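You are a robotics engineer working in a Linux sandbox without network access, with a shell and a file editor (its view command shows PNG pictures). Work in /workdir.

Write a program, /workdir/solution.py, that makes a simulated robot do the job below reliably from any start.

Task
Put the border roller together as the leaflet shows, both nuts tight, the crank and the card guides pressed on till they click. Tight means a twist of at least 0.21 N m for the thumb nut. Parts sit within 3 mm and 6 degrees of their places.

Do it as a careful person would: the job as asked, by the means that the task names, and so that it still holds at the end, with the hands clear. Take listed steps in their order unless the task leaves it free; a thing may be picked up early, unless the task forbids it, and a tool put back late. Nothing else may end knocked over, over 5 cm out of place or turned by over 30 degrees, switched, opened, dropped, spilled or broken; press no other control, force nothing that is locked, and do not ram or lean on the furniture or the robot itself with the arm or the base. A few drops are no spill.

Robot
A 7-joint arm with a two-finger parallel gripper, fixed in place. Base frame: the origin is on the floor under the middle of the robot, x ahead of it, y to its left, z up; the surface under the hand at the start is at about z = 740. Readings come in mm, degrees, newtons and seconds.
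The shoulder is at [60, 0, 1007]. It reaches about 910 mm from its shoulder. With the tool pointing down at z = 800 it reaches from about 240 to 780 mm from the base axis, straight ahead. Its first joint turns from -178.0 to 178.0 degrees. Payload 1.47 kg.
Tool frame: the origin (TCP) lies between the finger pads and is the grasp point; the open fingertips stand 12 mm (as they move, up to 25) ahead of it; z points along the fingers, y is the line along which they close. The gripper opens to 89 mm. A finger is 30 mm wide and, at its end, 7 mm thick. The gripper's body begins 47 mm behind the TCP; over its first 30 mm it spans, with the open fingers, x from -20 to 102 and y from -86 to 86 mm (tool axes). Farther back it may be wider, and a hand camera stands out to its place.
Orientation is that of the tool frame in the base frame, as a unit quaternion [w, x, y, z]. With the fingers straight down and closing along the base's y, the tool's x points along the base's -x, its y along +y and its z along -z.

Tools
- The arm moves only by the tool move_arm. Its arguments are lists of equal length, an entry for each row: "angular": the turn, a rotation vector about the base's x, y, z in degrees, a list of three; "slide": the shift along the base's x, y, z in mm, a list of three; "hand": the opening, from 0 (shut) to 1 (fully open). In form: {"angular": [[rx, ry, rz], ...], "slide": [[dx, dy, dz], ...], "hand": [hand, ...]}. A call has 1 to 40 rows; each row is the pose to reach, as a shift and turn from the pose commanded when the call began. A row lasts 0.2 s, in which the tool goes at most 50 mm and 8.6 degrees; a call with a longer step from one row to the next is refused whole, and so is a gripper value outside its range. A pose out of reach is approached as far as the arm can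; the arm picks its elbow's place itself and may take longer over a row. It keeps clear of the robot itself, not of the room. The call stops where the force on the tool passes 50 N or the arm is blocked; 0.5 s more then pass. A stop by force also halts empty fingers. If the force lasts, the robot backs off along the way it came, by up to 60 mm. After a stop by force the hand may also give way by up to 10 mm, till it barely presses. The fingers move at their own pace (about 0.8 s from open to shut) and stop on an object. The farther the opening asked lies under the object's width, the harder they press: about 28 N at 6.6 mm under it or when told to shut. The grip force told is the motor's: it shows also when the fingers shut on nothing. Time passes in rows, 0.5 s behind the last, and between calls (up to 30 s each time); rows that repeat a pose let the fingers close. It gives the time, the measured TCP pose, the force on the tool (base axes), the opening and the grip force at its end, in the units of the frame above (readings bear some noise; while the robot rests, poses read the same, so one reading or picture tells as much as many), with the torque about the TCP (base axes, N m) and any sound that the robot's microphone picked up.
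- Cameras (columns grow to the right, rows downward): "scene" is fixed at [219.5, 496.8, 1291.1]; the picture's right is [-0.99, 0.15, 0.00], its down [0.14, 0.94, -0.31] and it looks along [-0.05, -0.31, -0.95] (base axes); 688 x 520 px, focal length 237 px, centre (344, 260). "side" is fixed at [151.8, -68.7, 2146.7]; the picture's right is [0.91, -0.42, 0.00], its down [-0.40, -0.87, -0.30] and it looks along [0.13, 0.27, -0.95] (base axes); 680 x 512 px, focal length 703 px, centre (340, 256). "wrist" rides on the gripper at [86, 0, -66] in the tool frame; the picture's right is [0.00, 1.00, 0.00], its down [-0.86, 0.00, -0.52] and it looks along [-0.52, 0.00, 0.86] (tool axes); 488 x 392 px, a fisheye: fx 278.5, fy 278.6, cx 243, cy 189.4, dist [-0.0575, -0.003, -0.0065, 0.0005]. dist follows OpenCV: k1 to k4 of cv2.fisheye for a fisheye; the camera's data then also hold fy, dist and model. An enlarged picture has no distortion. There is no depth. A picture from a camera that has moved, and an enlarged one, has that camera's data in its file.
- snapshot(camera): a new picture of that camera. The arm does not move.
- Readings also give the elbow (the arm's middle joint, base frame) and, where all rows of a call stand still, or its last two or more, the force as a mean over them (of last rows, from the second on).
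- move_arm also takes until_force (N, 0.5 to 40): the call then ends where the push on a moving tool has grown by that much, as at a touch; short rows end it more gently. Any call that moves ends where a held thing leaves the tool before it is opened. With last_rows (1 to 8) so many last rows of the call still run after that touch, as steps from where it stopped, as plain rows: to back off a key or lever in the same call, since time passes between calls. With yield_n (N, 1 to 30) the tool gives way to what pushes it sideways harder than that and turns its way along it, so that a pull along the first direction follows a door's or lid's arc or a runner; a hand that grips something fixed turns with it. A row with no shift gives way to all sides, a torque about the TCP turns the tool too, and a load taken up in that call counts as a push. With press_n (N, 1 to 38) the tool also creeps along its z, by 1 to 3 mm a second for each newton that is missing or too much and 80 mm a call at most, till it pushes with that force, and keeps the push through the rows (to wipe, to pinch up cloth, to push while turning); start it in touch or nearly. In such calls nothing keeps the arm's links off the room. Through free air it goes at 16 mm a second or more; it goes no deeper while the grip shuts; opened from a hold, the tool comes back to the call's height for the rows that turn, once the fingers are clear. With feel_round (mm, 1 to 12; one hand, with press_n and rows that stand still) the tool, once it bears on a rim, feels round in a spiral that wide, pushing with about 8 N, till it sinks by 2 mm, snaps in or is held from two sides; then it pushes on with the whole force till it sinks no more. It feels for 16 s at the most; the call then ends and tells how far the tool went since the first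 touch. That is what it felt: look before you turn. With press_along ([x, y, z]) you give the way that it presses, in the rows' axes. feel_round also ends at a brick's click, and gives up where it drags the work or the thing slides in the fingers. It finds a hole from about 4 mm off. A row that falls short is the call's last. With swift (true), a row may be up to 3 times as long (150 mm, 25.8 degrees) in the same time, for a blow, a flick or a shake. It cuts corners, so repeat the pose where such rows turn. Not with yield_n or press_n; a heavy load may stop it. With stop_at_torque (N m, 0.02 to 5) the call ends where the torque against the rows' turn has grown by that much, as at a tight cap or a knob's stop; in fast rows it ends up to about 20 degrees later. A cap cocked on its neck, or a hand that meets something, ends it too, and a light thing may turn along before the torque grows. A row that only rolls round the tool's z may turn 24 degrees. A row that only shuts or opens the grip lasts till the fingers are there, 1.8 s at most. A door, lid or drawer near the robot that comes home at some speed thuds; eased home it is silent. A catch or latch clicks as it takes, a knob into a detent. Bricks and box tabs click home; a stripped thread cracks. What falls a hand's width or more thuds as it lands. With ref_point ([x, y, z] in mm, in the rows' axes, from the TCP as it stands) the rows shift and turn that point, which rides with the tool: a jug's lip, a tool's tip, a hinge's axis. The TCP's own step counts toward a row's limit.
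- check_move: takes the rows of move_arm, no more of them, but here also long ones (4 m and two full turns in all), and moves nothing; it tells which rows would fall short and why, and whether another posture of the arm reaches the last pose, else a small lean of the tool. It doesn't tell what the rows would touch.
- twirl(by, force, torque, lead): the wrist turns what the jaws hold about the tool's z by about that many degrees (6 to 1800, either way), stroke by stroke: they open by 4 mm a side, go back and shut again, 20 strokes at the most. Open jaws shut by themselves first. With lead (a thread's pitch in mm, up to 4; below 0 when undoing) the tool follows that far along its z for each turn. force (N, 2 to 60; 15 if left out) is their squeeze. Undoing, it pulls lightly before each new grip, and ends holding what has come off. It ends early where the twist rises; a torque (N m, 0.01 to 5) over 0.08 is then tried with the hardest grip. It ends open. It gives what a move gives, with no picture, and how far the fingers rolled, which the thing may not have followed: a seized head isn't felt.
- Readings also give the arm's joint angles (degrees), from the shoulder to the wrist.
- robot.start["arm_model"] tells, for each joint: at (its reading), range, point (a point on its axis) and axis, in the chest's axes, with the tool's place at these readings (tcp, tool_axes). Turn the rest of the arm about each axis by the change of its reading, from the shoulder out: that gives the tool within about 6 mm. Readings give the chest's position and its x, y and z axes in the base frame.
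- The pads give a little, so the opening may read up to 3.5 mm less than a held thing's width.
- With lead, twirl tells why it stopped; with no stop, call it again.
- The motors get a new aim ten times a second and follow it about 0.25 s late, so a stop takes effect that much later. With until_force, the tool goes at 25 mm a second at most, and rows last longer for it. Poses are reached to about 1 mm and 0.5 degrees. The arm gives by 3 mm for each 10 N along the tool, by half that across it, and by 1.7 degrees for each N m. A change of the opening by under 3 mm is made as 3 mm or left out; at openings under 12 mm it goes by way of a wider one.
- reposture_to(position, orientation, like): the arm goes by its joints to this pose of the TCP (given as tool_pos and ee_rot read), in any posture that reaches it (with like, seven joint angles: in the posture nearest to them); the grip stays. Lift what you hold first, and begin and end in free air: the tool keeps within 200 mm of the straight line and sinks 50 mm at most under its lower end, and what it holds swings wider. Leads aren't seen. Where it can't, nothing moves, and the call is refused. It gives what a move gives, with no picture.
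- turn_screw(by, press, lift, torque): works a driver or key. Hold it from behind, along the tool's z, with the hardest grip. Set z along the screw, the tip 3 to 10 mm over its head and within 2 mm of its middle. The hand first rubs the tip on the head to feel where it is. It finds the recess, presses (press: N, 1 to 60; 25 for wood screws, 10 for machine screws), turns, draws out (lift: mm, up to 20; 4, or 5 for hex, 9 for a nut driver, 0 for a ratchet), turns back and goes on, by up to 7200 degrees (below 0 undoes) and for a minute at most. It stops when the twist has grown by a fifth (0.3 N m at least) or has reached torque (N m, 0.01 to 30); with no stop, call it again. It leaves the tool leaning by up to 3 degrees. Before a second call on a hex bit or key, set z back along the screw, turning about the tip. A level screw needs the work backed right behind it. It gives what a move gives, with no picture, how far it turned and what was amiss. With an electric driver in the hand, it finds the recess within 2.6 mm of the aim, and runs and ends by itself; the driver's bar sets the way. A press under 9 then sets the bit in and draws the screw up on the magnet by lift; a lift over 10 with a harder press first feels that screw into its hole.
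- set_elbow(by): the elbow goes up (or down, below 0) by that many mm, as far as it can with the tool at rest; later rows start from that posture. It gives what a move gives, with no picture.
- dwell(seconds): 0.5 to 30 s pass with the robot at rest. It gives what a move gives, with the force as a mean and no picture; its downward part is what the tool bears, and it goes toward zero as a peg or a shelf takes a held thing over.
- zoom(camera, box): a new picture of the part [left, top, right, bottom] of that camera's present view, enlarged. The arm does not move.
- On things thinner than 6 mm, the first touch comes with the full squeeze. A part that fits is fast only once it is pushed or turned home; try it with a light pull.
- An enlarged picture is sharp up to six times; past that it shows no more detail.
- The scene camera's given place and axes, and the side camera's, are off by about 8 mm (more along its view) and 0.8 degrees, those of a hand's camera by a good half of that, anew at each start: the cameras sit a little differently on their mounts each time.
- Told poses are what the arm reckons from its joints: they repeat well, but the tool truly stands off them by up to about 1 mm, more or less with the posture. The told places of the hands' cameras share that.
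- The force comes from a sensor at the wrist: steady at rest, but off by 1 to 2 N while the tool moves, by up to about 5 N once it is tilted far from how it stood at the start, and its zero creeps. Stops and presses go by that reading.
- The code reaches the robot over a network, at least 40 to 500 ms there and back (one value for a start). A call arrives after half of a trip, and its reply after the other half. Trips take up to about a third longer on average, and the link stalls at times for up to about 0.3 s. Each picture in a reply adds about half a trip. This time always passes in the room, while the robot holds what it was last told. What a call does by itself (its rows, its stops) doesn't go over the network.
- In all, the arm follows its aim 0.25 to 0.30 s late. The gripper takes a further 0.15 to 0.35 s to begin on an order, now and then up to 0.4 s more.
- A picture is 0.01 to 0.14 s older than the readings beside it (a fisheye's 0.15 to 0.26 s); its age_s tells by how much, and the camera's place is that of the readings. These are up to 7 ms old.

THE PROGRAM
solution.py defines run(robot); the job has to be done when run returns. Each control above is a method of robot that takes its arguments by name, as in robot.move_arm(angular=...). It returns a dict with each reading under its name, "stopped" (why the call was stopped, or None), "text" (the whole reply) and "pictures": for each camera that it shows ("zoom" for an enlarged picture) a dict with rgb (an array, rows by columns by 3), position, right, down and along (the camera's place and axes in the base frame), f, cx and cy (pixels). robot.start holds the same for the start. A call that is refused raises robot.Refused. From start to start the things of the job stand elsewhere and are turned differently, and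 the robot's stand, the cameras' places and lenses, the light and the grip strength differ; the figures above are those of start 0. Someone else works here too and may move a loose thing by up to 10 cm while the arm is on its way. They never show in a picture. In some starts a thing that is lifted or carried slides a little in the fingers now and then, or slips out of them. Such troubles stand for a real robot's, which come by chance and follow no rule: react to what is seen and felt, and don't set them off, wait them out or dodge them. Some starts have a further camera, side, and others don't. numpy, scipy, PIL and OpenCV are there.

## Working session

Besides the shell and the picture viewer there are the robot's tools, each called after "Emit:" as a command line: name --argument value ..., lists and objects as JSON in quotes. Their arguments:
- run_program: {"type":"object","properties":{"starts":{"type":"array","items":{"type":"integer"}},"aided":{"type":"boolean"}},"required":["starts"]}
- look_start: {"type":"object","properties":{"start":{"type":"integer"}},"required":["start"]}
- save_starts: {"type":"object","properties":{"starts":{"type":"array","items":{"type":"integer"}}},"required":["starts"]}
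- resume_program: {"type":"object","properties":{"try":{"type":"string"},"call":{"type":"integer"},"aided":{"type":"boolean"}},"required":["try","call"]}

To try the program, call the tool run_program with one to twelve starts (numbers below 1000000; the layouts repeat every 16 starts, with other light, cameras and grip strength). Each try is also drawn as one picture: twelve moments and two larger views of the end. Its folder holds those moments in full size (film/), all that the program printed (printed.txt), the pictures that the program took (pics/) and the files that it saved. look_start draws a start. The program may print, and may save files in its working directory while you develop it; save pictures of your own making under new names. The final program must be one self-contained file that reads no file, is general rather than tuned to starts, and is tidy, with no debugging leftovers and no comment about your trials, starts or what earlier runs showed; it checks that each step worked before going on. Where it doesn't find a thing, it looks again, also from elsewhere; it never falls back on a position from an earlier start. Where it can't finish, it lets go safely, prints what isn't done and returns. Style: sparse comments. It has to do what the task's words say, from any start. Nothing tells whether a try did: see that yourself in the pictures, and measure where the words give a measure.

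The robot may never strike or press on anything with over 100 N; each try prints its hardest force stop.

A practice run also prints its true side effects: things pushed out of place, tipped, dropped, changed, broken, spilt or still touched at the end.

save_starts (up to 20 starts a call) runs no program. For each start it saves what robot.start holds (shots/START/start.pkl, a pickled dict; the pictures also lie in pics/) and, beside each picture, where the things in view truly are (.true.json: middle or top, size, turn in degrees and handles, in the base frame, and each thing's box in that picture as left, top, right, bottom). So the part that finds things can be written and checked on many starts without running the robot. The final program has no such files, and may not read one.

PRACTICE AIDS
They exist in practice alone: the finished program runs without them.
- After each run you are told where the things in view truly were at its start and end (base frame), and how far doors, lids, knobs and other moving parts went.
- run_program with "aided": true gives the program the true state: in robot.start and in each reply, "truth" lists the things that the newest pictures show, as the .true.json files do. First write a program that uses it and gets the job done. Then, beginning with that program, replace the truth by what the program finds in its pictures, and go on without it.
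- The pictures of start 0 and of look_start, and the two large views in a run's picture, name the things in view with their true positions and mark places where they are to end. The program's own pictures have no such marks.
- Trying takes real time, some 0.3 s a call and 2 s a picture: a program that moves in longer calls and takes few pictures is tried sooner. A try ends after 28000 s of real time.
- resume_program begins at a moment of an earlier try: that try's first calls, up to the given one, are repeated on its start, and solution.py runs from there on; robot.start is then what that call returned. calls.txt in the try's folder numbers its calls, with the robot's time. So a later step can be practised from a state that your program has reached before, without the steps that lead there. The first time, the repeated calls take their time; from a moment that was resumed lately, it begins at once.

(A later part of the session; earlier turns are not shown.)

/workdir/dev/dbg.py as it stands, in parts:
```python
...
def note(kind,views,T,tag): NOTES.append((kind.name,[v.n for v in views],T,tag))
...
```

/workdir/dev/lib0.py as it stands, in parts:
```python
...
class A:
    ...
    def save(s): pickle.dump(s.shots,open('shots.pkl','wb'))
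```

Emit:
run_program --starts '[258,259,260,261,262,263,264,265,266,267,268,269]' --aided false

```text
start 258: the program ran to its end; ended at 1235 s after 552 calls; force stops 0; side effects: none; picture: runs/056_start258/film.png
truly, at the start (base frame, mm): roller base middle [433.0, 336.0, 798.0], turned 134.0 degrees; bearing block middle [397.0, 525.0, 759.0], turned -98.0 degrees; bearing block middle [72.0, 589.0, 758.0], turned 70.0 degrees; bearing block middle [125.0, 426.0, 759.0], turned 148.0 degrees; bearing block middle [116.0, 519.0, 759.0], turned 35.0 degrees; pressure pad middle [415.0, 166.0, 750.0], turned -50.0 degrees; pressure pad middle [692.0, 112.0, 750.0], turned -79.0 degrees; plain roller middle [544.0, 156.0, 766.0], turned 46.0 degrees; dotted roller middle [592.0, 193.0, 766.0], turned 46.0 degrees; feed table middle [245.0, 380.0, 766.0], turned 135.0 degrees; exit table middle [237.0, 533.0, 766.0], turned -29.0 degrees; top bridge middle [278.0, 656.0, 752.0], turned -97.0 degrees; card guide middle [321.0, 363.0, 753.0], turned 112.0 degrees; card guide middle [367.0, 570.0, 753.0], turned -13.0 degrees; thumb nut middle [711.0, 248.0, 755.0], turned -38.0 degrees; thumb nut middle [566.0, -17.0, 755.0], turned -34.0 degrees
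truly, at the end (base frame, mm): roller base middle [433.0, 336.0, 798.0], turned 133.0 degrees; bearing block middle [471.0, 296.0, 804.0], turned 133.0 degrees; bearing block middle [395.0, 377.0, 804.0], turned 133.0 degrees; bearing block middle [470.0, 297.0, 777.0], turned -47.0 degrees; bearing block middle [395.0, 377.0, 777.0], turned -47.0 degrees; pressure pad middle [471.0, 297.0, 821.0], turned -47.0 degrees; pressure pad middle [395.0, 376.0, 821.0], turned -46.0 degrees; plain roller middle [432.0, 337.0, 785.0], turned 43.0 degrees; dotted roller middle [428.0, 342.0, 811.0], turned 43.0 degrees; feed table middle [472.0, 374.0, 777.0], turned -47.0 degrees; exit table middle [393.0, 299.0, 777.0], turned -47.0 degrees; top bridge middle [433.0, 337.0, 831.0], turned 133.0 degrees; card guide middle [488.0, 356.0, 803.0], turned 23.0 degrees; card guide middle [455.0, 391.0, 803.0], turned 64.0 degrees; thumb nut middle [483.0, 308.0, 846.0], turned -55.0 degrees; thumb nut middle [382.0, 365.0, 846.0], turned -142.0 degrees
The border roller is assembled.

start 259: the program ran to its end; ended at 1310 s after 612 calls; force stops 0; side effects: none; picture: runs/056_start259/film.png
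truly, at the start (base frame, mm): roller base middle [399.0, 380.0, 798.0], turned -47.0 degrees; bearing block middle [476.0, 271.0, 759.0], turned -150.0 degrees; bearing block middle [235.0, 682.0, 759.0], turned -85.0 degrees; bearing block middle [42.0, 541.0, 759.0], turned 104.0 degrees; bearing block middle [221.0, 597.0, 759.0], turned 176.0 degrees; pressure pad middle [339.0, 214.0, 750.0], turned -15.0 degrees; pressure pad middle [526.0, -13.0, 750.0], turned -178.0 degrees; plain roller middle [534.0, 165.0, 766.0], turned 43.0 degrees; dotted roller middle [584.0, 199.0, 766.0], turned 43.0 degrees; feed table middle [269.0, 478.0, 766.0], turned -47.0 degrees; exit table middle [137.0, 640.0, 763.0], turned 126.0 degrees; top bridge middle [331.0, 566.0, 752.0], turned -122.0 degrees; card guide middle [385.0, 517.0, 753.0], turned -5.0 degrees; card guide middle [606.0, 340.0, 753.0], turned 151.0 degrees; thumb nut middle [701.0, 165.0, 755.0], turned -46.0 degrees; thumb nut middle [665.0, 211.0, 755.0], turned 132.0 degrees
truly, at the end (base frame, mm): roller base middle [399.0, 380.0, 798.0], turned -48.0 degrees; bearing block middle [362.0, 421.0, 804.0], turned -48.0 degrees; bearing block middle [436.0, 340.0, 777.0], turned -48.0 degrees; bearing block middle [436.0, 340.0, 804.0], turned 132.0 degrees; bearing block middle [362.0, 421.0, 777.0], turned 132.0 degrees; pressure pad middle [362.0, 421.0, 821.0], turned -47.0 degrees; pressure pad middle [436.0, 340.0, 821.0], turned 133.0 degrees; plain roller middle [400.0, 381.0, 785.0], turned -138.0 degrees; dotted roller middle [404.0, 375.0, 811.0], turned -138.0 degrees; feed table middle [359.0, 344.0, 777.0], turned 132.0 degrees; exit table middle [439.0, 417.0, 777.0], turned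 133.0 degrees; top bridge middle [399.0, 381.0, 831.0], turned 133.0 degrees; card guide middle [376.0, 326.0, 803.0], turned -92.0 degrees; card guide middle [343.0, 362.0, 803.0], turned 178.0 degrees; thumb nut middle [449.0, 351.0, 846.0], turned -66.0 degrees; thumb nut middle [349.0, 409.0, 846.0], turned -112.0 degrees
The border roller is assembled.

start 260: the program ran to its end; ended at 1766 s after 690 calls; force stops 0; side effects: none; picture: runs/056_start260/film.png
truly, at the start (base frame, mm): roller base middle [514.0, 330.0, 798.0], turned -47.0 degrees; bearing block middle [498.0, 165.0, 759.0], turned -134.0 degrees; bearing block middle [218.0, 554.0, 759.0], turned -145.0 degrees; bearing block middle [269.0, 433.0, 759.0], turned 113.0 degrees; bearing block middle [187.0, 483.0, 759.0], turned 57.0 degrees; pressure pad middle [711.0, 307.0, 750.0], turned 18.0 degrees; pressure pad middle [607.0, 60.0, 750.0], turned -173.0 degrees; plain roller middle [651.0, 116.0, 766.0], turned 43.0 degrees; dotted roller middle [701.0, 151.0, 766.0], turned 43.0 degrees; feed table middle [404.0, 410.0, 766.0], turned -146.0 degrees; exit table middle [341.0, 487.0, 766.0], turned 66.0 degrees; top bridge middle [431.0, 621.0, 752.0], turned -143.0 degrees; card guide middle [516.0, 467.0, 753.0], turned -73.0 degrees; card guide middle [452.0, 216.0, 753.0], turned 141.0 degrees; thumb nut middle [828.0, 183.0, 755.0], turned 64.0 degrees; thumb nut middle [627.0, -3.0, 755.0], turned -104.0 degrees
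truly, at the end (base frame, mm): roller base middle [514.0, 330.0, 798.0], turned -47.0 degrees; bearing block middle [552.0, 290.0, 804.0], turned 133.0 degrees; bearing block middle [477.0, 371.0, 777.0], turned -47.0 degrees; bearing block middle [552.0, 290.0, 777.0], turned 133.0 degrees; bearing block middle [477.0, 371.0, 804.0], turned 133.0 degrees; pressure pad middle [477.0, 370.0, 821.0], turned -47.0 degrees; pressure pad middle [551.0, 291.0, 821.0], turned -47.0 degrees; plain roller middle [515.0, 331.0, 785.0], turned -137.0 degrees; dotted roller middle [520.0, 325.0, 811.0], turned -137.0 degrees; feed table middle [475.0, 294.0, 777.0], turned -47.0 degrees; exit table middle [553.0, 367.0, 777.0], turned -47.0 degrees; top bridge middle [514.0, 330.0, 831.0], turned -47.0 degrees; card guide middle [458.0, 311.0, 803.0], turned 23.0 degrees; card guide middle [491.0, 276.0, 803.0], turned 64.0 degrees; thumb nut middle [464.0, 359.0, 846.0], turned -14.0 degrees; thumb nut middle [564.0, 302.0, 846.0], turned -99.0 degrees
The border roller is assembled.

start 261: the program ran to its end; ended at 1163 s after 527 calls; force stops 0; side effects: none; picture: runs/056_start261/film.png
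truly, at the start (base frame, mm): roller base middle [472.0, 302.0, 798.0], turned -44.0 degrees; bearing block middle [530.0, 193.0, 759.0], turned 161.0 degrees; bearing block middle [205.0, 363.0, 759.0], turned -54.0 degrees; bearing block middle [388.0, 596.0, 759.0], turned 79.0 degrees; bearing block middle [195.0, 452.0, 759.0], turned -165.0 degrees; pressure pad middle [533.0, 104.0, 750.0], turned -168.0 degrees; pressure pad middle [747.0, 129.0, 750.0], turned 53.0 degrees; plain roller middle [620.0, 95.0, 766.0], turned 46.0 degrees; dotted roller middle [667.0, 132.0, 766.0], turned 46.0 degrees; feed table middle [393.0, 446.0, 766.0], turned -128.0 degrees; exit table middle [79.0, 458.0, 763.0], turned 59.0 degrees; top bridge middle [189.0, 550.0, 752.0], turned -42.0 degrees; card guide middle [305.0, 279.0, 753.0], turned 11.0 degrees; card guide middle [467.0, 484.0, 753.0], turned -132.0 degrees; thumb nut middle [551.0, 9.0, 755.0], turned -38.0 degrees; thumb nut middle [672.0, -61.0, 755.0], turned 147.0 degrees
truly, at the end (base frame, mm): roller base middle [471.0, 303.0, 798.0], turned -45.0 degrees; bearing block middle [432.0, 342.0, 777.0], turned 135.0 degrees; bearing block middle [432.0, 341.0, 804.0], turned 135.0 degrees; bearing block middle [510.0, 264.0, 804.0], turned -45.0 degrees; bearing block middle [510.0, 264.0, 777.0], turned 135.0 degrees; pressure pad middle [432.0, 341.0, 821.0], turned 135.0 degrees; pressure pad middle [510.0, 264.0, 821.0], turned 135.0 degrees; plain roller middle [471.0, 303.0, 785.0], turned 45.0 degrees; dotted roller middle [477.0, 297.0, 811.0], turned -135.0 degrees; feed table middle [434.0, 264.0, 777.0], turned 135.0 degrees; exit table middle [509.0, 341.0, 777.0], turned -45.0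 degrees; top bridge middle [471.0, 303.0, 831.0], turned -45.0 degrees; card guide middle [416.0, 281.0, 803.0], turned -176.0 degrees; card guide middle [451.0, 247.0, 803.0], turned 26.0 degrees; thumb nut middle [522.0, 276.0, 846.0], turned 103.0 degrees; thumb nut middle [420.0, 329.0, 846.0], turned 15.0 degrees
The border roller is assembled.

start 262: the program ran to its end; ended at 1292 s after 564 calls; force stops 0; side effects: none; picture: runs/056_start262/film.png
truly, at the start (base frame, mm): roller base middle [408.0, -111.0, 798.0], turned -24.0 degrees; bearing block middle [348.0, 86.0, 759.0], turned -9.0 degrees; bearing block middle [435.0, 179.0, 759.0], turned 67.0 degrees; bearing block middle [274.0, 167.0, 759.0], turned -63.0 degrees; bearing block middle [347.0, 164.0, 759.0], turned -169.0 degrees; pressure pad middle [371.0, 21.0, 750.0], turned 95.0 degrees; pressure pad middle [425.0, -440.0, 750.0], turned -83.0 degrees; plain roller middle [392.0, -322.0, 766.0], turned 1.0 degrees; dotted roller middle [452.0, -330.0, 766.0], turned 1.0 degrees; feed table middle [436.0, 78.0, 766.0], turned -87.0 degrees; exit table middle [399.0, 283.0, 766.0], turned -21.0 degrees; top bridge middle [511.0, 169.0, 752.0], turned 84.0 degrees; card guide middle [582.0, -140.0, 753.0], turned 9.0 degrees; card guide middle [517.0, 38.0, 753.0], turned 17.0 degrees; thumb nut middle [307.0, -298.0, 755.0], turned -172.0 degrees; thumb nut middle [478.0, -465.0, 755.0], turned -90.0 degrees
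truly, at the end (base frame, mm): roller base middle [408.0, -111.0, 798.0], turned -24.0 degrees; bearing block middle [458.0, -134.0, 777.0], turned -25.0 degrees; bearing block middle [358.0, -89.0, 804.0], turned 156.0 degrees; bearing block middle [357.0, -89.0, 777.0], turned 156.0 degrees; bearing block middle [458.0, -134.0, 804.0], turned 155.0 degrees; pressure pad middle [357.0, -89.0, 821.0], turned -25.0 degrees; pressure pad middle [457.0, -134.0, 821.0], turned -25.0 degrees; plain roller middle [408.0, -112.0, 785.0], turned -114.0 degrees; dotted roller middle [415.0, -115.0, 811.0], turned -114.0 degrees; feed table middle [386.0, -160.0, 777.0], turned -24.0 degrees; exit table middle [429.0, -62.0, 777.0], turned 156.0 degrees; top bridge middle [407.0, -111.0, 831.0], turned 156.0 degrees; card guide middle [364.0, -150.0, 803.0], turned -153.0 degrees; card guide middle [408.0, -170.0, 803.0], turned -14.0 degrees; thumb nut middle [465.0, -118.0, 846.0], turned -84.0 degrees; thumb nut middle [350.0, -104.0, 846.0], turned -48.0 degrees
With the bearing block: the part slipped out of the fingers.
The border roller is assembled.

start 263: the program ran to its end; ended at 1234 s after 551 calls; force stops 0; side effects: none; picture: runs/056_start263/film.png
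truly, at the start (base frame, mm): roller base middle [434.0, 183.0, 798.0], turned 9.0 degrees; bearing block middle [270.0, 246.0, 759.0], turned -45.0 degrees; bearing block middle [388.0, 397.0, 759.0], turned 23.0 degrees; bearing block middle [244.0, 378.0, 759.0], turned -138.0 degrees; bearing block middle [129.0, 365.0, 759.0], turned -125.0 degrees; pressure pad middle [517.0, 39.0, 750.0], turned 84.0 degrees; pressure pad middle [771.0, 55.0, 750.0], turned 156.0 degrees; plain roller middle [615.0, 26.0, 766.0], turned 45.0 degrees; dotted roller middle [663.0, 63.0, 766.0], turned 45.0 degrees; feed table middle [333.0, 325.0, 766.0], turned -45.0 degrees; exit table middle [145.0, 457.0, 763.0], turned 7.0 degrees; top bridge middle [290.0, 517.0, 752.0], turned 65.0 degrees; card guide middle [686.0, 225.0, 753.0], turned -148.0 degrees; card guide middle [540.0, 273.0, 753.0], turned -3.0 degrees; thumb nut middle [614.0, -164.0, 755.0], turned 103.0 degrees; thumb nut middle [672.0, -122.0, 755.0], turned 123.0 degrees
truly, at the end (base frame, mm): roller base middle [434.0, 183.0, 798.0], turned 9.0 degrees; bearing block middle [380.0, 174.0, 777.0], turned 9.0 degrees; bearing block middle [488.0, 192.0, 777.0], turned 9.0 degrees; bearing block middle [380.0, 174.0, 804.0], turned -171.0 degrees; bearing block middle [489.0, 192.0, 804.0], turned -171.0 degrees; pressure pad middle [379.0, 174.0, 821.0], turned 8.0 degrees; pressure pad middle [488.0, 192.0, 821.0], turned -171.0 degrees; plain roller middle [434.0, 183.0, 785.0], turned -80.0 degrees; dotted roller middle [442.0, 184.0, 812.0], turned -80.0 degrees; feed table middle [443.0, 129.0, 777.0], turned -171.0 degrees; exit table middle [425.0, 236.0, 777.0], turned 10.0 degrees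; top bridge middle [434.0, 183.0, 831.0], turned 9.0 degrees; card guide middle [467.0, 133.0, 803.0], turned 21.0 degrees; card guide middle [419.0, 125.0, 803.0], turned 39.0 degrees; thumb nut middle [485.0, 208.0, 846.0], turned -43.0 degrees; thumb nut middle [382.0, 157.0, 846.0], turned -146.0 degrees
With the bearing block: the part slipped out of the fingers.
With the top bridge: the part slipped out of the fingers.
The border roller is assembled.

start 264: the program ran to its end; ended at 1320 s after 592 calls; force stops 0; side effects: none; picture: runs/056_start264/film.png
truly, at the start (base frame, mm): roller base middle [506.0, 274.0, 798.0], turned -43.0 degrees; bearing block middle [404.0, 160.0, 759.0], turned -43.0 degrees; bearing block middle [122.0, 393.0, 759.0], turned -61.0 degrees; bearing block middle [326.0, 564.0, 759.0], turned 72.0 degrees; bearing block middle [206.0, 305.0, 759.0], turned 44.0 degrees; pressure pad middle [555.0, 90.0, 750.0], turned 41.0 degrees; pressure pad middle [742.0, -25.0, 750.0], turned -167.0 degrees; plain roller middle [657.0, 70.0, 766.0], turned 47.0 degrees; dotted roller middle [705.0, 108.0, 766.0], turned 47.0 degrees; feed table middle [352.0, 228.0, 766.0], turned -32.0 degrees; exit table middle [227.0, 393.0, 766.0], turned 70.0 degrees; top bridge middle [397.0, 486.0, 752.0], turned -43.0 degrees; card guide middle [486.0, 145.0, 753.0], turned 110.0 degrees; card guide middle [399.0, 383.0, 753.0], turned 126.0 degrees; thumb nut middle [674.0, -93.0, 755.0], turned 72.0 degrees; thumb nut middle [823.0, 141.0, 755.0], turned 106.0 degrees
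truly, at the end (base frame, mm): roller base middle [507.0, 274.0, 798.0], turned -43.0 degrees; bearing block middle [466.0, 312.0, 804.0], turned 137.0 degrees; bearing block middle [546.0, 237.0, 804.0], turned -43.0 degrees; bearing block middle [467.0, 312.0, 777.0], turned 137.0 degrees; bearing block middle [547.0, 237.0, 777.0], turned -43.0 degrees; pressure pad middle [467.0, 312.0, 821.0], turned 137.0 degrees; pressure pad middle [547.0, 237.0, 821.0], turned 137.0 degrees; plain roller middle [507.0, 275.0, 785.0], turned 47.0 degrees; dotted roller middle [512.0, 269.0, 811.0], turned 47.0 degrees; feed table middle [470.0, 235.0, 777.0], turned 137.0 degrees; exit table middle [543.0, 314.0, 777.0], turned 137.0 degrees; top bridge middle [507.0, 274.0, 831.0], turned -43.0 degrees; card guide middle [487.0, 218.0, 803.0], turned 29.0 degrees; card guide middle [452.0, 251.0, 803.0], turned 28.0 degrees; thumb nut middle [558.0, 249.0, 846.0], turned 153.0 degrees; thumb nut middle [455.0, 299.0, 846.0], turned -97.0 degrees
The border roller is assembled.

start 265: the program ran to its end; ended at 1335 s after 590 calls; force stops 0; side effects: none; picture: runs/056_start265/film.png
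truly, at the start (base frame, mm): roller base middle [430.0, 327.0, 798.0], turned -46.0 degrees; bearing block middle [243.0, 286.0, 759.0], turned -98.0 degrees; bearing block middle [145.0, 448.0, 759.0], turned 111.0 degrees; bearing block middle [193.0, 612.0, 759.0], turned -89.0 degrees; bearing block middle [75.0, 431.0, 759.0], turned 70.0 degrees; pressure pad middle [402.0, 121.0, 750.0], turned -83.0 degrees; pressure pad middle [628.0, 8.0, 750.0], turned -152.0 degrees; plain roller middle [570.0, 115.0, 766.0], turned 44.0 degrees; dotted roller middle [619.0, 150.0, 766.0], turned 44.0 degrees; feed table middle [320.0, 222.0, 766.0], turned 137.0 degrees; exit table middle [128.0, 554.0, 763.0], turned 160.0 degrees; top bridge middle [255.0, 411.0, 752.0], turned -13.0 degrees; card guide middle [649.0, 318.0, 753.0], turned -49.0 degrees; card guide middle [640.0, 264.0, 753.0], turned 58.0 degrees; thumb nut middle [570.0, 37.0, 755.0], turned -2.0 degrees; thumb nut middle [743.0, 114.0, 755.0], turned 107.0 degrees
truly, at the end (base frame, mm): roller base middle [430.0, 327.0, 798.0], turned -46.0 degrees; bearing block middle [469.0, 287.0, 777.0], turned -46.0 degrees; bearing block middle [469.0, 288.0, 804.0], turned 134.0 degrees; bearing block middle [392.0, 367.0, 804.0], turned 134.0 degrees; bearing block middle [393.0, 367.0, 777.0], turned 134.0 degrees; pressure pad middle [392.0, 367.0, 821.0], turned -46.0 degrees; pressure pad middle [469.0, 287.0, 821.0], turned 134.0 degrees; plain roller middle [431.0, 327.0, 785.0], turned -136.0 degrees; dotted roller middle [435.0, 322.0, 811.0], turned -136.0 degrees; feed table middle [392.0, 290.0, 777.0], turned -46.0 degrees; exit table middle [469.0, 364.0, 777.0], turned 134.0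 degrees; top bridge middle [430.0, 327.0, 831.0], turned 134.0 degrees; card guide middle [375.0, 307.0, 803.0], turned 24.0 degrees; card guide middle [408.0, 272.0, 803.0], turned 42.0 degrees; thumb nut middle [481.0, 299.0, 846.0], turned 165.0 degrees; thumb nut middle [380.0, 355.0, 846.0], turned 125.0 degrees
The border roller is assembled.

start 266: the program ran to its end; ended at 1737 s after 765 calls; force stops 0; side effects: none; picture: runs/056_start266/film.png
truly, at the start (base frame, mm): roller base middle [451.0, 383.0, 798.0], turned -46.0 degrees; bearing block middle [407.0, 243.0, 759.0], turned -166.0 degrees; bearing block middle [164.0, 434.0, 759.0], turned -28.0 degrees; bearing block middle [220.0, 666.0, 759.0], turned -20.0 degrees; bearing block middle [115.0, 538.0, 759.0], turned 32.0 degrees; pressure pad middle [290.0, 349.0, 750.0], turned -151.0 degrees; pressure pad middle [655.0, 13.0, 747.0], turned -48.0 degrees; plain roller middle [593.0, 172.0, 766.0], turned 44.0 degrees; dotted roller middle [642.0, 208.0, 766.0], turned 44.0 degrees; feed table middle [343.0, 465.0, 766.0], turned 76.0 degrees; exit table middle [298.0, 545.0, 766.0], turned -125.0 degrees; top bridge middle [369.0, 697.0, 752.0], turned -63.0 degrees; card guide middle [543.0, 333.0, 753.0], turned 142.0 degrees; card guide middle [459.0, 525.0, 753.0], turned -61.0 degrees; thumb nut middle [579.0, 1.0, 755.0], turned -46.0 degrees; thumb nut middle [754.0, 222.0, 755.0], turned -50.0 degrees
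truly, at the end (base frame, mm): roller base middle [452.0, 383.0, 798.0], turned -46.0 degrees; bearing block middle [414.0, 422.0, 777.0], turned 134.0 degrees; bearing block middle [490.0, 344.0, 777.0], turned 134.0 degrees; bearing block middle [490.0, 343.0, 804.0], turned 134.0 degrees; bearing block middle [413.0, 422.0, 804.0], turned -46.0 degrees; pressure pad middle [414.0, 423.0, 821.0], turned 134.0 degrees; pressure pad middle [490.0, 343.0, 821.0], turned -46.0 degrees; plain roller middle [452.0, 384.0, 785.0], turned 44.0 degrees; dotted roller middle [457.0, 377.0, 811.0], turned 44.0 degrees; feed table middle [413.0, 345.0, 777.0], turned -46.0 degrees; exit table middle [491.0, 421.0, 777.0], turned 134.0 degrees; top bridge middle [452.0, 383.0, 831.0], turned -46.0 degrees; card guide middle [397.0, 362.0, 803.0], turned 2.0 degrees; card guide middle [430.0, 328.0, 803.0], turned 65.0 degrees; thumb nut middle [502.0, 355.0, 846.0], turned -57.0 degrees; thumb nut middle [401.0, 410.0, 846.0], turned -27.0 degrees
The border roller is assembled.

start 267: the program ran to its end; ended at 1216 s after 518 calls; force stops 0; side effects: none; picture: runs/056_start267/film.png
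truly, at the start (base frame, mm): roller base middle [437.0, 256.0, 798.0], turned 139.0 degrees; bearing block middle [423.0, 401.0, 759.0], turned 166.0 degrees; bearing block middle [162.0, 555.0, 759.0], turned 120.0 degrees; bearing block middle [123.0, 472.0, 759.0], turned -4.0 degrees; bearing block middle [292.0, 466.0, 759.0], turned 128.0 degrees; pressure pad middle [516.0, 185.0, 750.0], turned 153.0 degrees; pressure pad middle [761.0, 174.0, 750.0], turned 60.0 degrees; plain roller middle [585.0, 111.0, 766.0], turned 45.0 degrees; dotted roller middle [633.0, 147.0, 766.0], turned 45.0 degrees; feed table middle [336.0, 356.0, 766.0], turned 20.0 degrees; exit table middle [239.0, 502.0, 766.0], turned 72.0 degrees; top bridge middle [340.0, 537.0, 752.0], turned -45.0 degrees; card guide middle [330.0, 438.0, 753.0], turned 28.0 degrees; card guide middle [555.0, 311.0, 753.0], turned -132.0 degrees; thumb nut middle [653.0, 14.0, 755.0], turned 160.0 degrees; thumb nut middle [536.0, -26.0, 755.0], turned 132.0 degrees
truly, at the end (base frame, mm): roller base middle [437.0, 256.0, 798.0], turned 139.0 degrees; bearing block middle [479.0, 220.0, 804.0], turned -41.0 degrees; bearing block middle [396.0, 293.0, 804.0], turned 139.0 degrees; bearing block middle [395.0, 293.0, 777.0], turned 139.0 degrees; bearing block middle [479.0, 220.0, 777.0], turned -41.0 degrees; pressure pad middle [479.0, 220.0, 821.0], turned 139.0 degrees; pressure pad middle [395.0, 292.0, 821.0], turned 139.0 degrees; plain roller middle [437.0, 256.0, 785.0], turned -131.0 degrees; dotted roller middle [431.0, 261.0, 811.0], turned -131.0 degrees; feed table middle [473.0, 297.0, 777.0], turned -41.0 degrees; exit table middle [402.0, 216.0, 777.0], turned 139.0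 degrees; top bridge middle [438.0, 256.0, 831.0], turned -41.0 degrees; card guide middle [455.0, 313.0, 803.0], turned 57.0 degrees; card guide middle [491.0, 281.0, 803.0], turned 26.0 degrees; thumb nut middle [490.0, 233.0, 846.0], turned -58.0 degrees; thumb nut middle [384.0, 279.0, 846.0], turned -83.0 degrees
The border roller is assembled.

start 268: the program ran to its end; ended at 1430 s after 624 calls; force stops 0; side effects: none; picture: runs/056_start268/film.png
truly, at the start (base frame, mm): roller base middle [507.0, 203.0, 798.0], turned -143.0 degrees; bearing block middle [430.0, 82.0, 759.0], turned 59.0 degrees; bearing block middle [276.0, 405.0, 759.0], turned -151.0 degrees; bearing block middle [155.0, 313.0, 759.0], turned -38.0 degrees; bearing block middle [193.0, 432.0, 759.0], turned -141.0 degrees; pressure pad middle [231.0, 223.0, 750.0], turned -160.0 degrees; pressure pad middle [695.0, -109.0, 750.0], turned 179.0 degrees; plain roller middle [611.0, 16.0, 766.0], turned 43.0 degrees; dotted roller middle [661.0, 51.0, 766.0], turned 43.0 degrees; feed table middle [331.0, 317.0, 766.0], turned -126.0 degrees; exit table middle [236.0, 488.0, 766.0], turned 78.0 degrees; top bridge middle [406.0, 456.0, 752.0], turned -6.0 degrees; card guide middle [413.0, 157.0, 753.0], turned 71.0 degrees; card guide middle [339.0, 101.0, 753.0], turned 106.0 degrees; thumb nut middle [714.0, 63.0, 755.0], turned 43.0 degrees; thumb nut middle [771.0, -30.0, 755.0], turned -119.0 degrees
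truly, at the end (base frame, mm): roller base middle [507.0, 204.0, 798.0], turned -143.0 degrees; bearing block middle [551.0, 237.0, 804.0], turned -143.0 degrees; bearing block middle [464.0, 170.0, 804.0], turned -143.0 degrees; bearing block middle [464.0, 170.0, 777.0], turned 37.0 degrees; bearing block middle [551.0, 237.0, 777.0], turned -142.0 degrees; pressure pad middle [551.0, 237.0, 821.0], turned 37.0 degrees; pressure pad middle [463.0, 170.0, 821.0], turned -143.0 degrees; plain roller middle [507.0, 204.0, 785.0], turned 127.0 degrees; dotted roller middle [502.0, 199.0, 811.0], turned 127.0 degrees; feed table middle [474.0, 247.0, 777.0], turned -142.0 degrees; exit table middle [540.0, 161.0, 777.0], turned 37.0 degrees; top bridge middle [507.0, 204.0, 831.0], turned 37.0 degrees; card guide middle [455.0, 232.0, 803.0], turned 16.0 degrees; card guide middle [493.0, 261.0, 803.0], turned 46.0 degrees; thumb nut middle [474.0, 157.0, 846.0], turned 10.0 degrees; thumb nut middle [540.0, 250.0, 846.0], turned 161.0 degrees
The border roller is assembled.

start 269: the program ran to its end; ended at 1586 s after 638 calls; force stops 0; side effects: none; picture: runs/056_start269/film.png
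truly, at the start (base frame, mm): roller base middle [457.0, -111.0, 798.0], turned -90.0 degrees; bearing block middle [328.0, -219.0, 759.0], turned 123.0 degrees; bearing block middle [372.0, 62.0, 759.0], turned 42.0 degrees; bearing block middle [335.0, 274.0, 758.0], turned -47.0 degrees; bearing block middle [270.0, 165.0, 759.0], turned 14.0 degrees; pressure pad middle [583.0, -237.0, 750.0], turned 149.0 degrees; pressure pad middle [398.0, -488.0, 750.0], turned 160.0 degrees; plain roller middle [411.0, -361.0, 766.0], turned 0.0 degrees; dotted roller middle [471.0, -370.0, 766.0], turned 0.0 degrees; feed table middle [282.0, -32.0, 766.0], turned 98.0 degrees; exit table middle [447.0, 172.0, 766.0], turned 100.0 degrees; top bridge middle [629.0, 130.0, 752.0], turned 3.0 degrees; card guide middle [516.0, -292.0, 753.0], turned 135.0 degrees; card guide middle [524.0, 18.0, 753.0], turned -34.0 degrees; thumb nut middle [298.0, -444.0, 755.0], turned -137.0 degrees; thumb nut middle [503.0, -483.0, 755.0], turned -119.0 degrees
truly, at the end (base frame, mm): roller base middle [457.0, -111.0, 798.0], turned -90.0 degrees; bearing block middle [458.0, -56.0, 804.0], turned -90.0 degrees; bearing block middle [458.0, -56.0, 777.0], turned 90.0 degrees; bearing block middle [457.0, -166.0, 804.0], turned 90.0 degrees; bearing block middle [457.0, -166.0, 777.0], turned -90.0 degrees; pressure pad middle [457.0, -57.0, 821.0], turned 90.0 degrees; pressure pad middle [457.0, -166.0, 821.0], turned 90.0 degrees; plain roller middle [457.0, -111.0, 785.0], turned 180.0 degrees; dotted roller middle [457.0, -119.0, 811.0], turned 180.0 degrees; feed table middle [403.0, -111.0, 777.0], turned -90.0 degrees; exit table middle [511.0, -112.0, 777.0], turned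 90.0 degrees; top bridge middle [457.0, -112.0, 831.0], turned 90.0 degrees; card guide middle [403.0, -135.0, 803.0], turned -41.0 degrees; card guide middle [404.0, -87.0, 803.0], turned 161.0 degrees; thumb nut middle [474.0, -166.0, 846.0], turned 76.0 degrees; thumb nut middle [440.0, -56.0, 846.0], turned -45.0 degrees
With the pressure pad: the part slipped out of the fingers.
The border roller is assembled.
```

```bash
cd /workdir; cmp solution.py runs/056_start269/solution.py && echo same file; grep -c "open(\|pickle\|truth\|log(\|note(" solution.py; grep -n "open(\|pickle\|truth\|log(\|note(" solution.py; cp solution.py final_056.py; cd runs; python3 - <<'E'
from PIL import Image, ImageDraw
W=Image.new('RGB',(520*3,400*4))
for i,s in enumerate(range(258,270)):
    im=Image.open(f'056_start{s}/film.png').convert('RGB').crop((700,600,1220,1000))
    ImageDraw.Draw(im).text((4,4),str(s),fill=(255,255,255))
    W.paste(im,(520*(i%3),400*(i//3)))
W.save('/tmp/ends056.png')
E
```

```text
same file
4
497:        self.tones = cv2.GaussianBlur(np.log(self.rgb.astype(np.float32) + 25), (0, 0), 0.9)
595:    for span in np.geomspace(span, 0.6, int(3 * np.log(span / 0.6)) + 2):
712:    level = np.log(pixels.mean(1))
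723:    dy, dx = np.gradient(np.log(smooth.mean(2) + 25))
```

View /tmp/ends056.png

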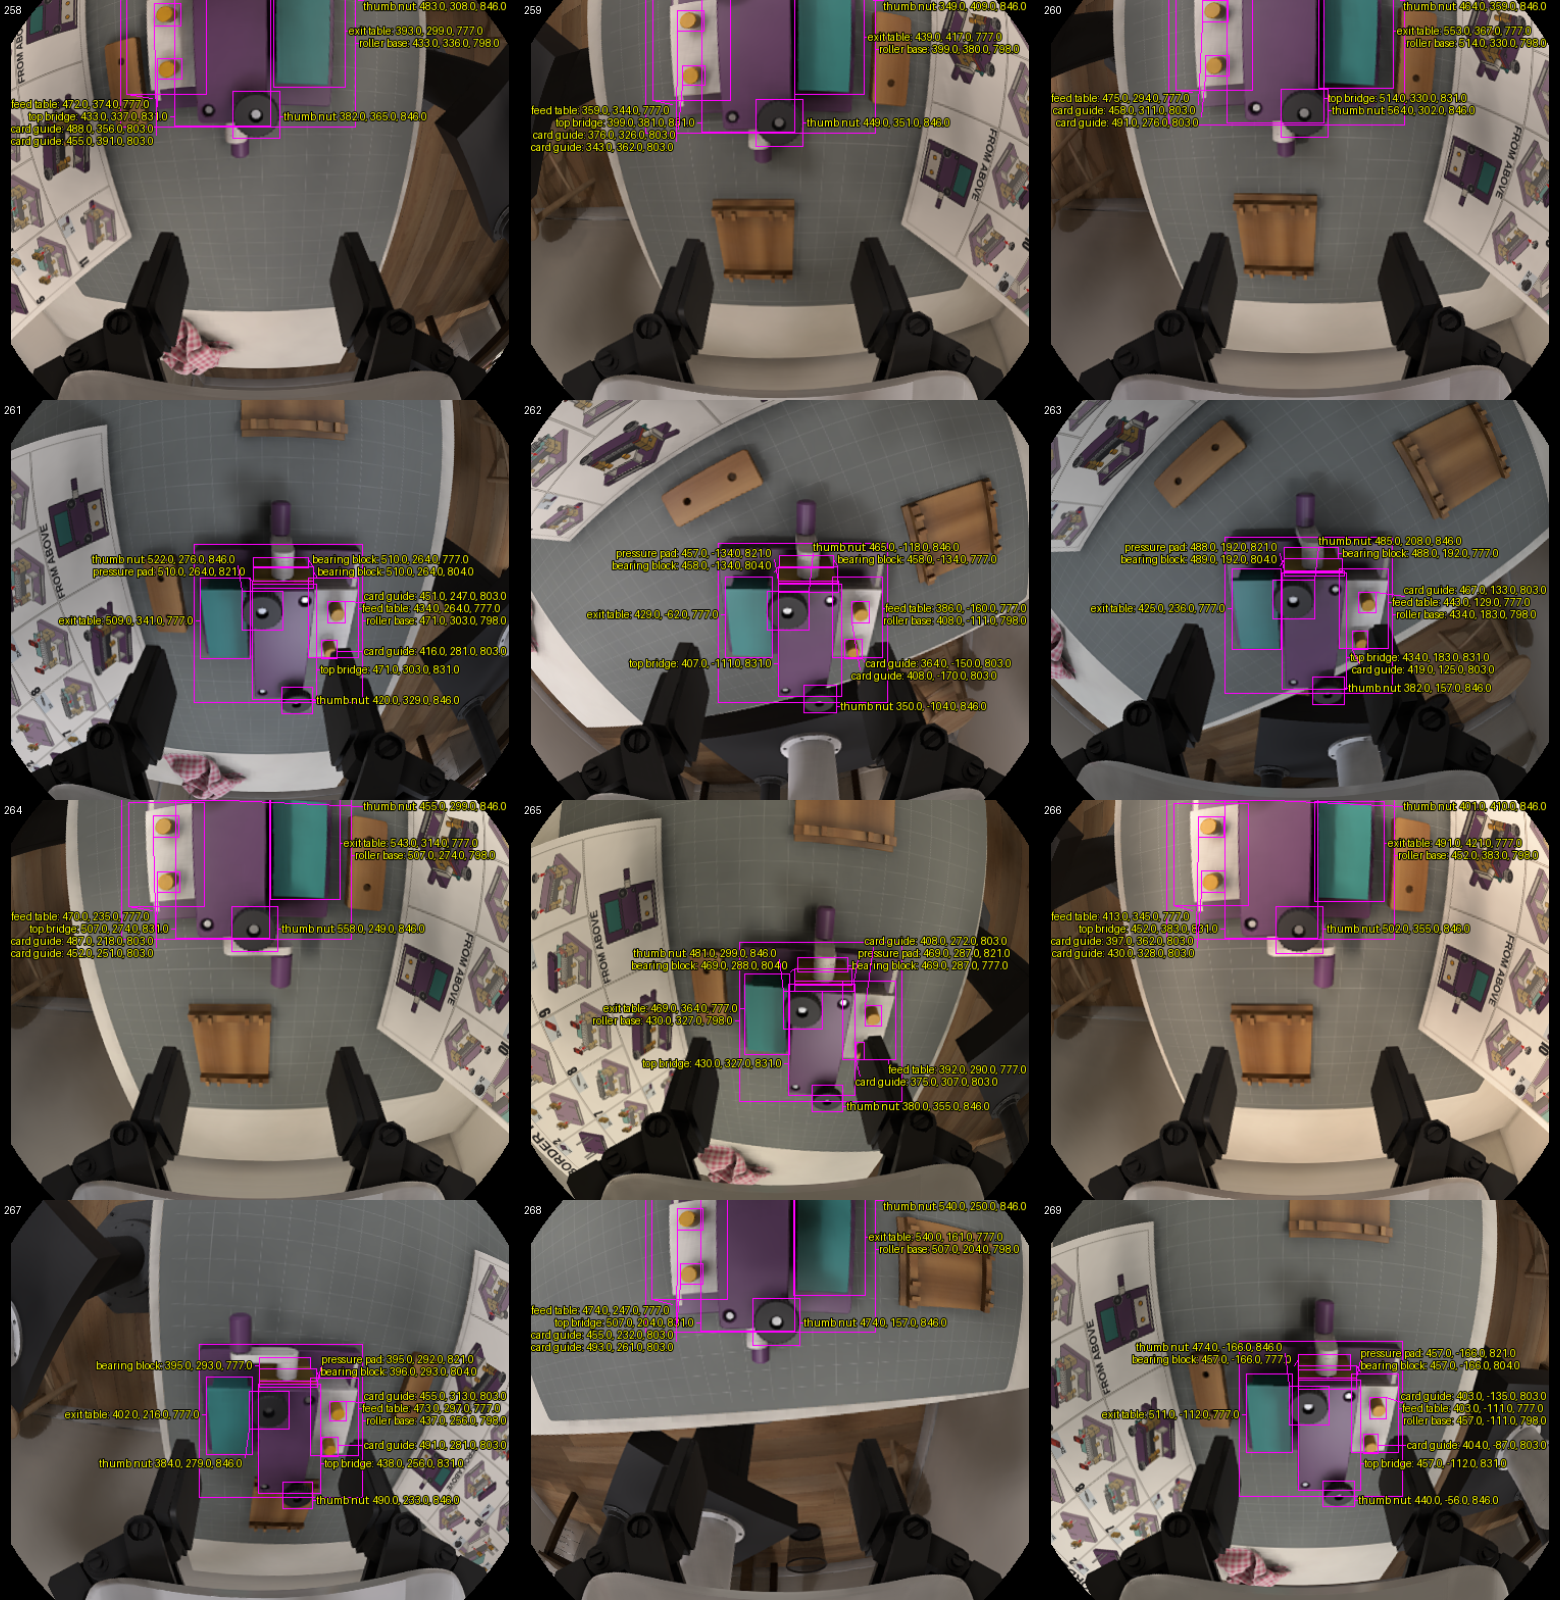

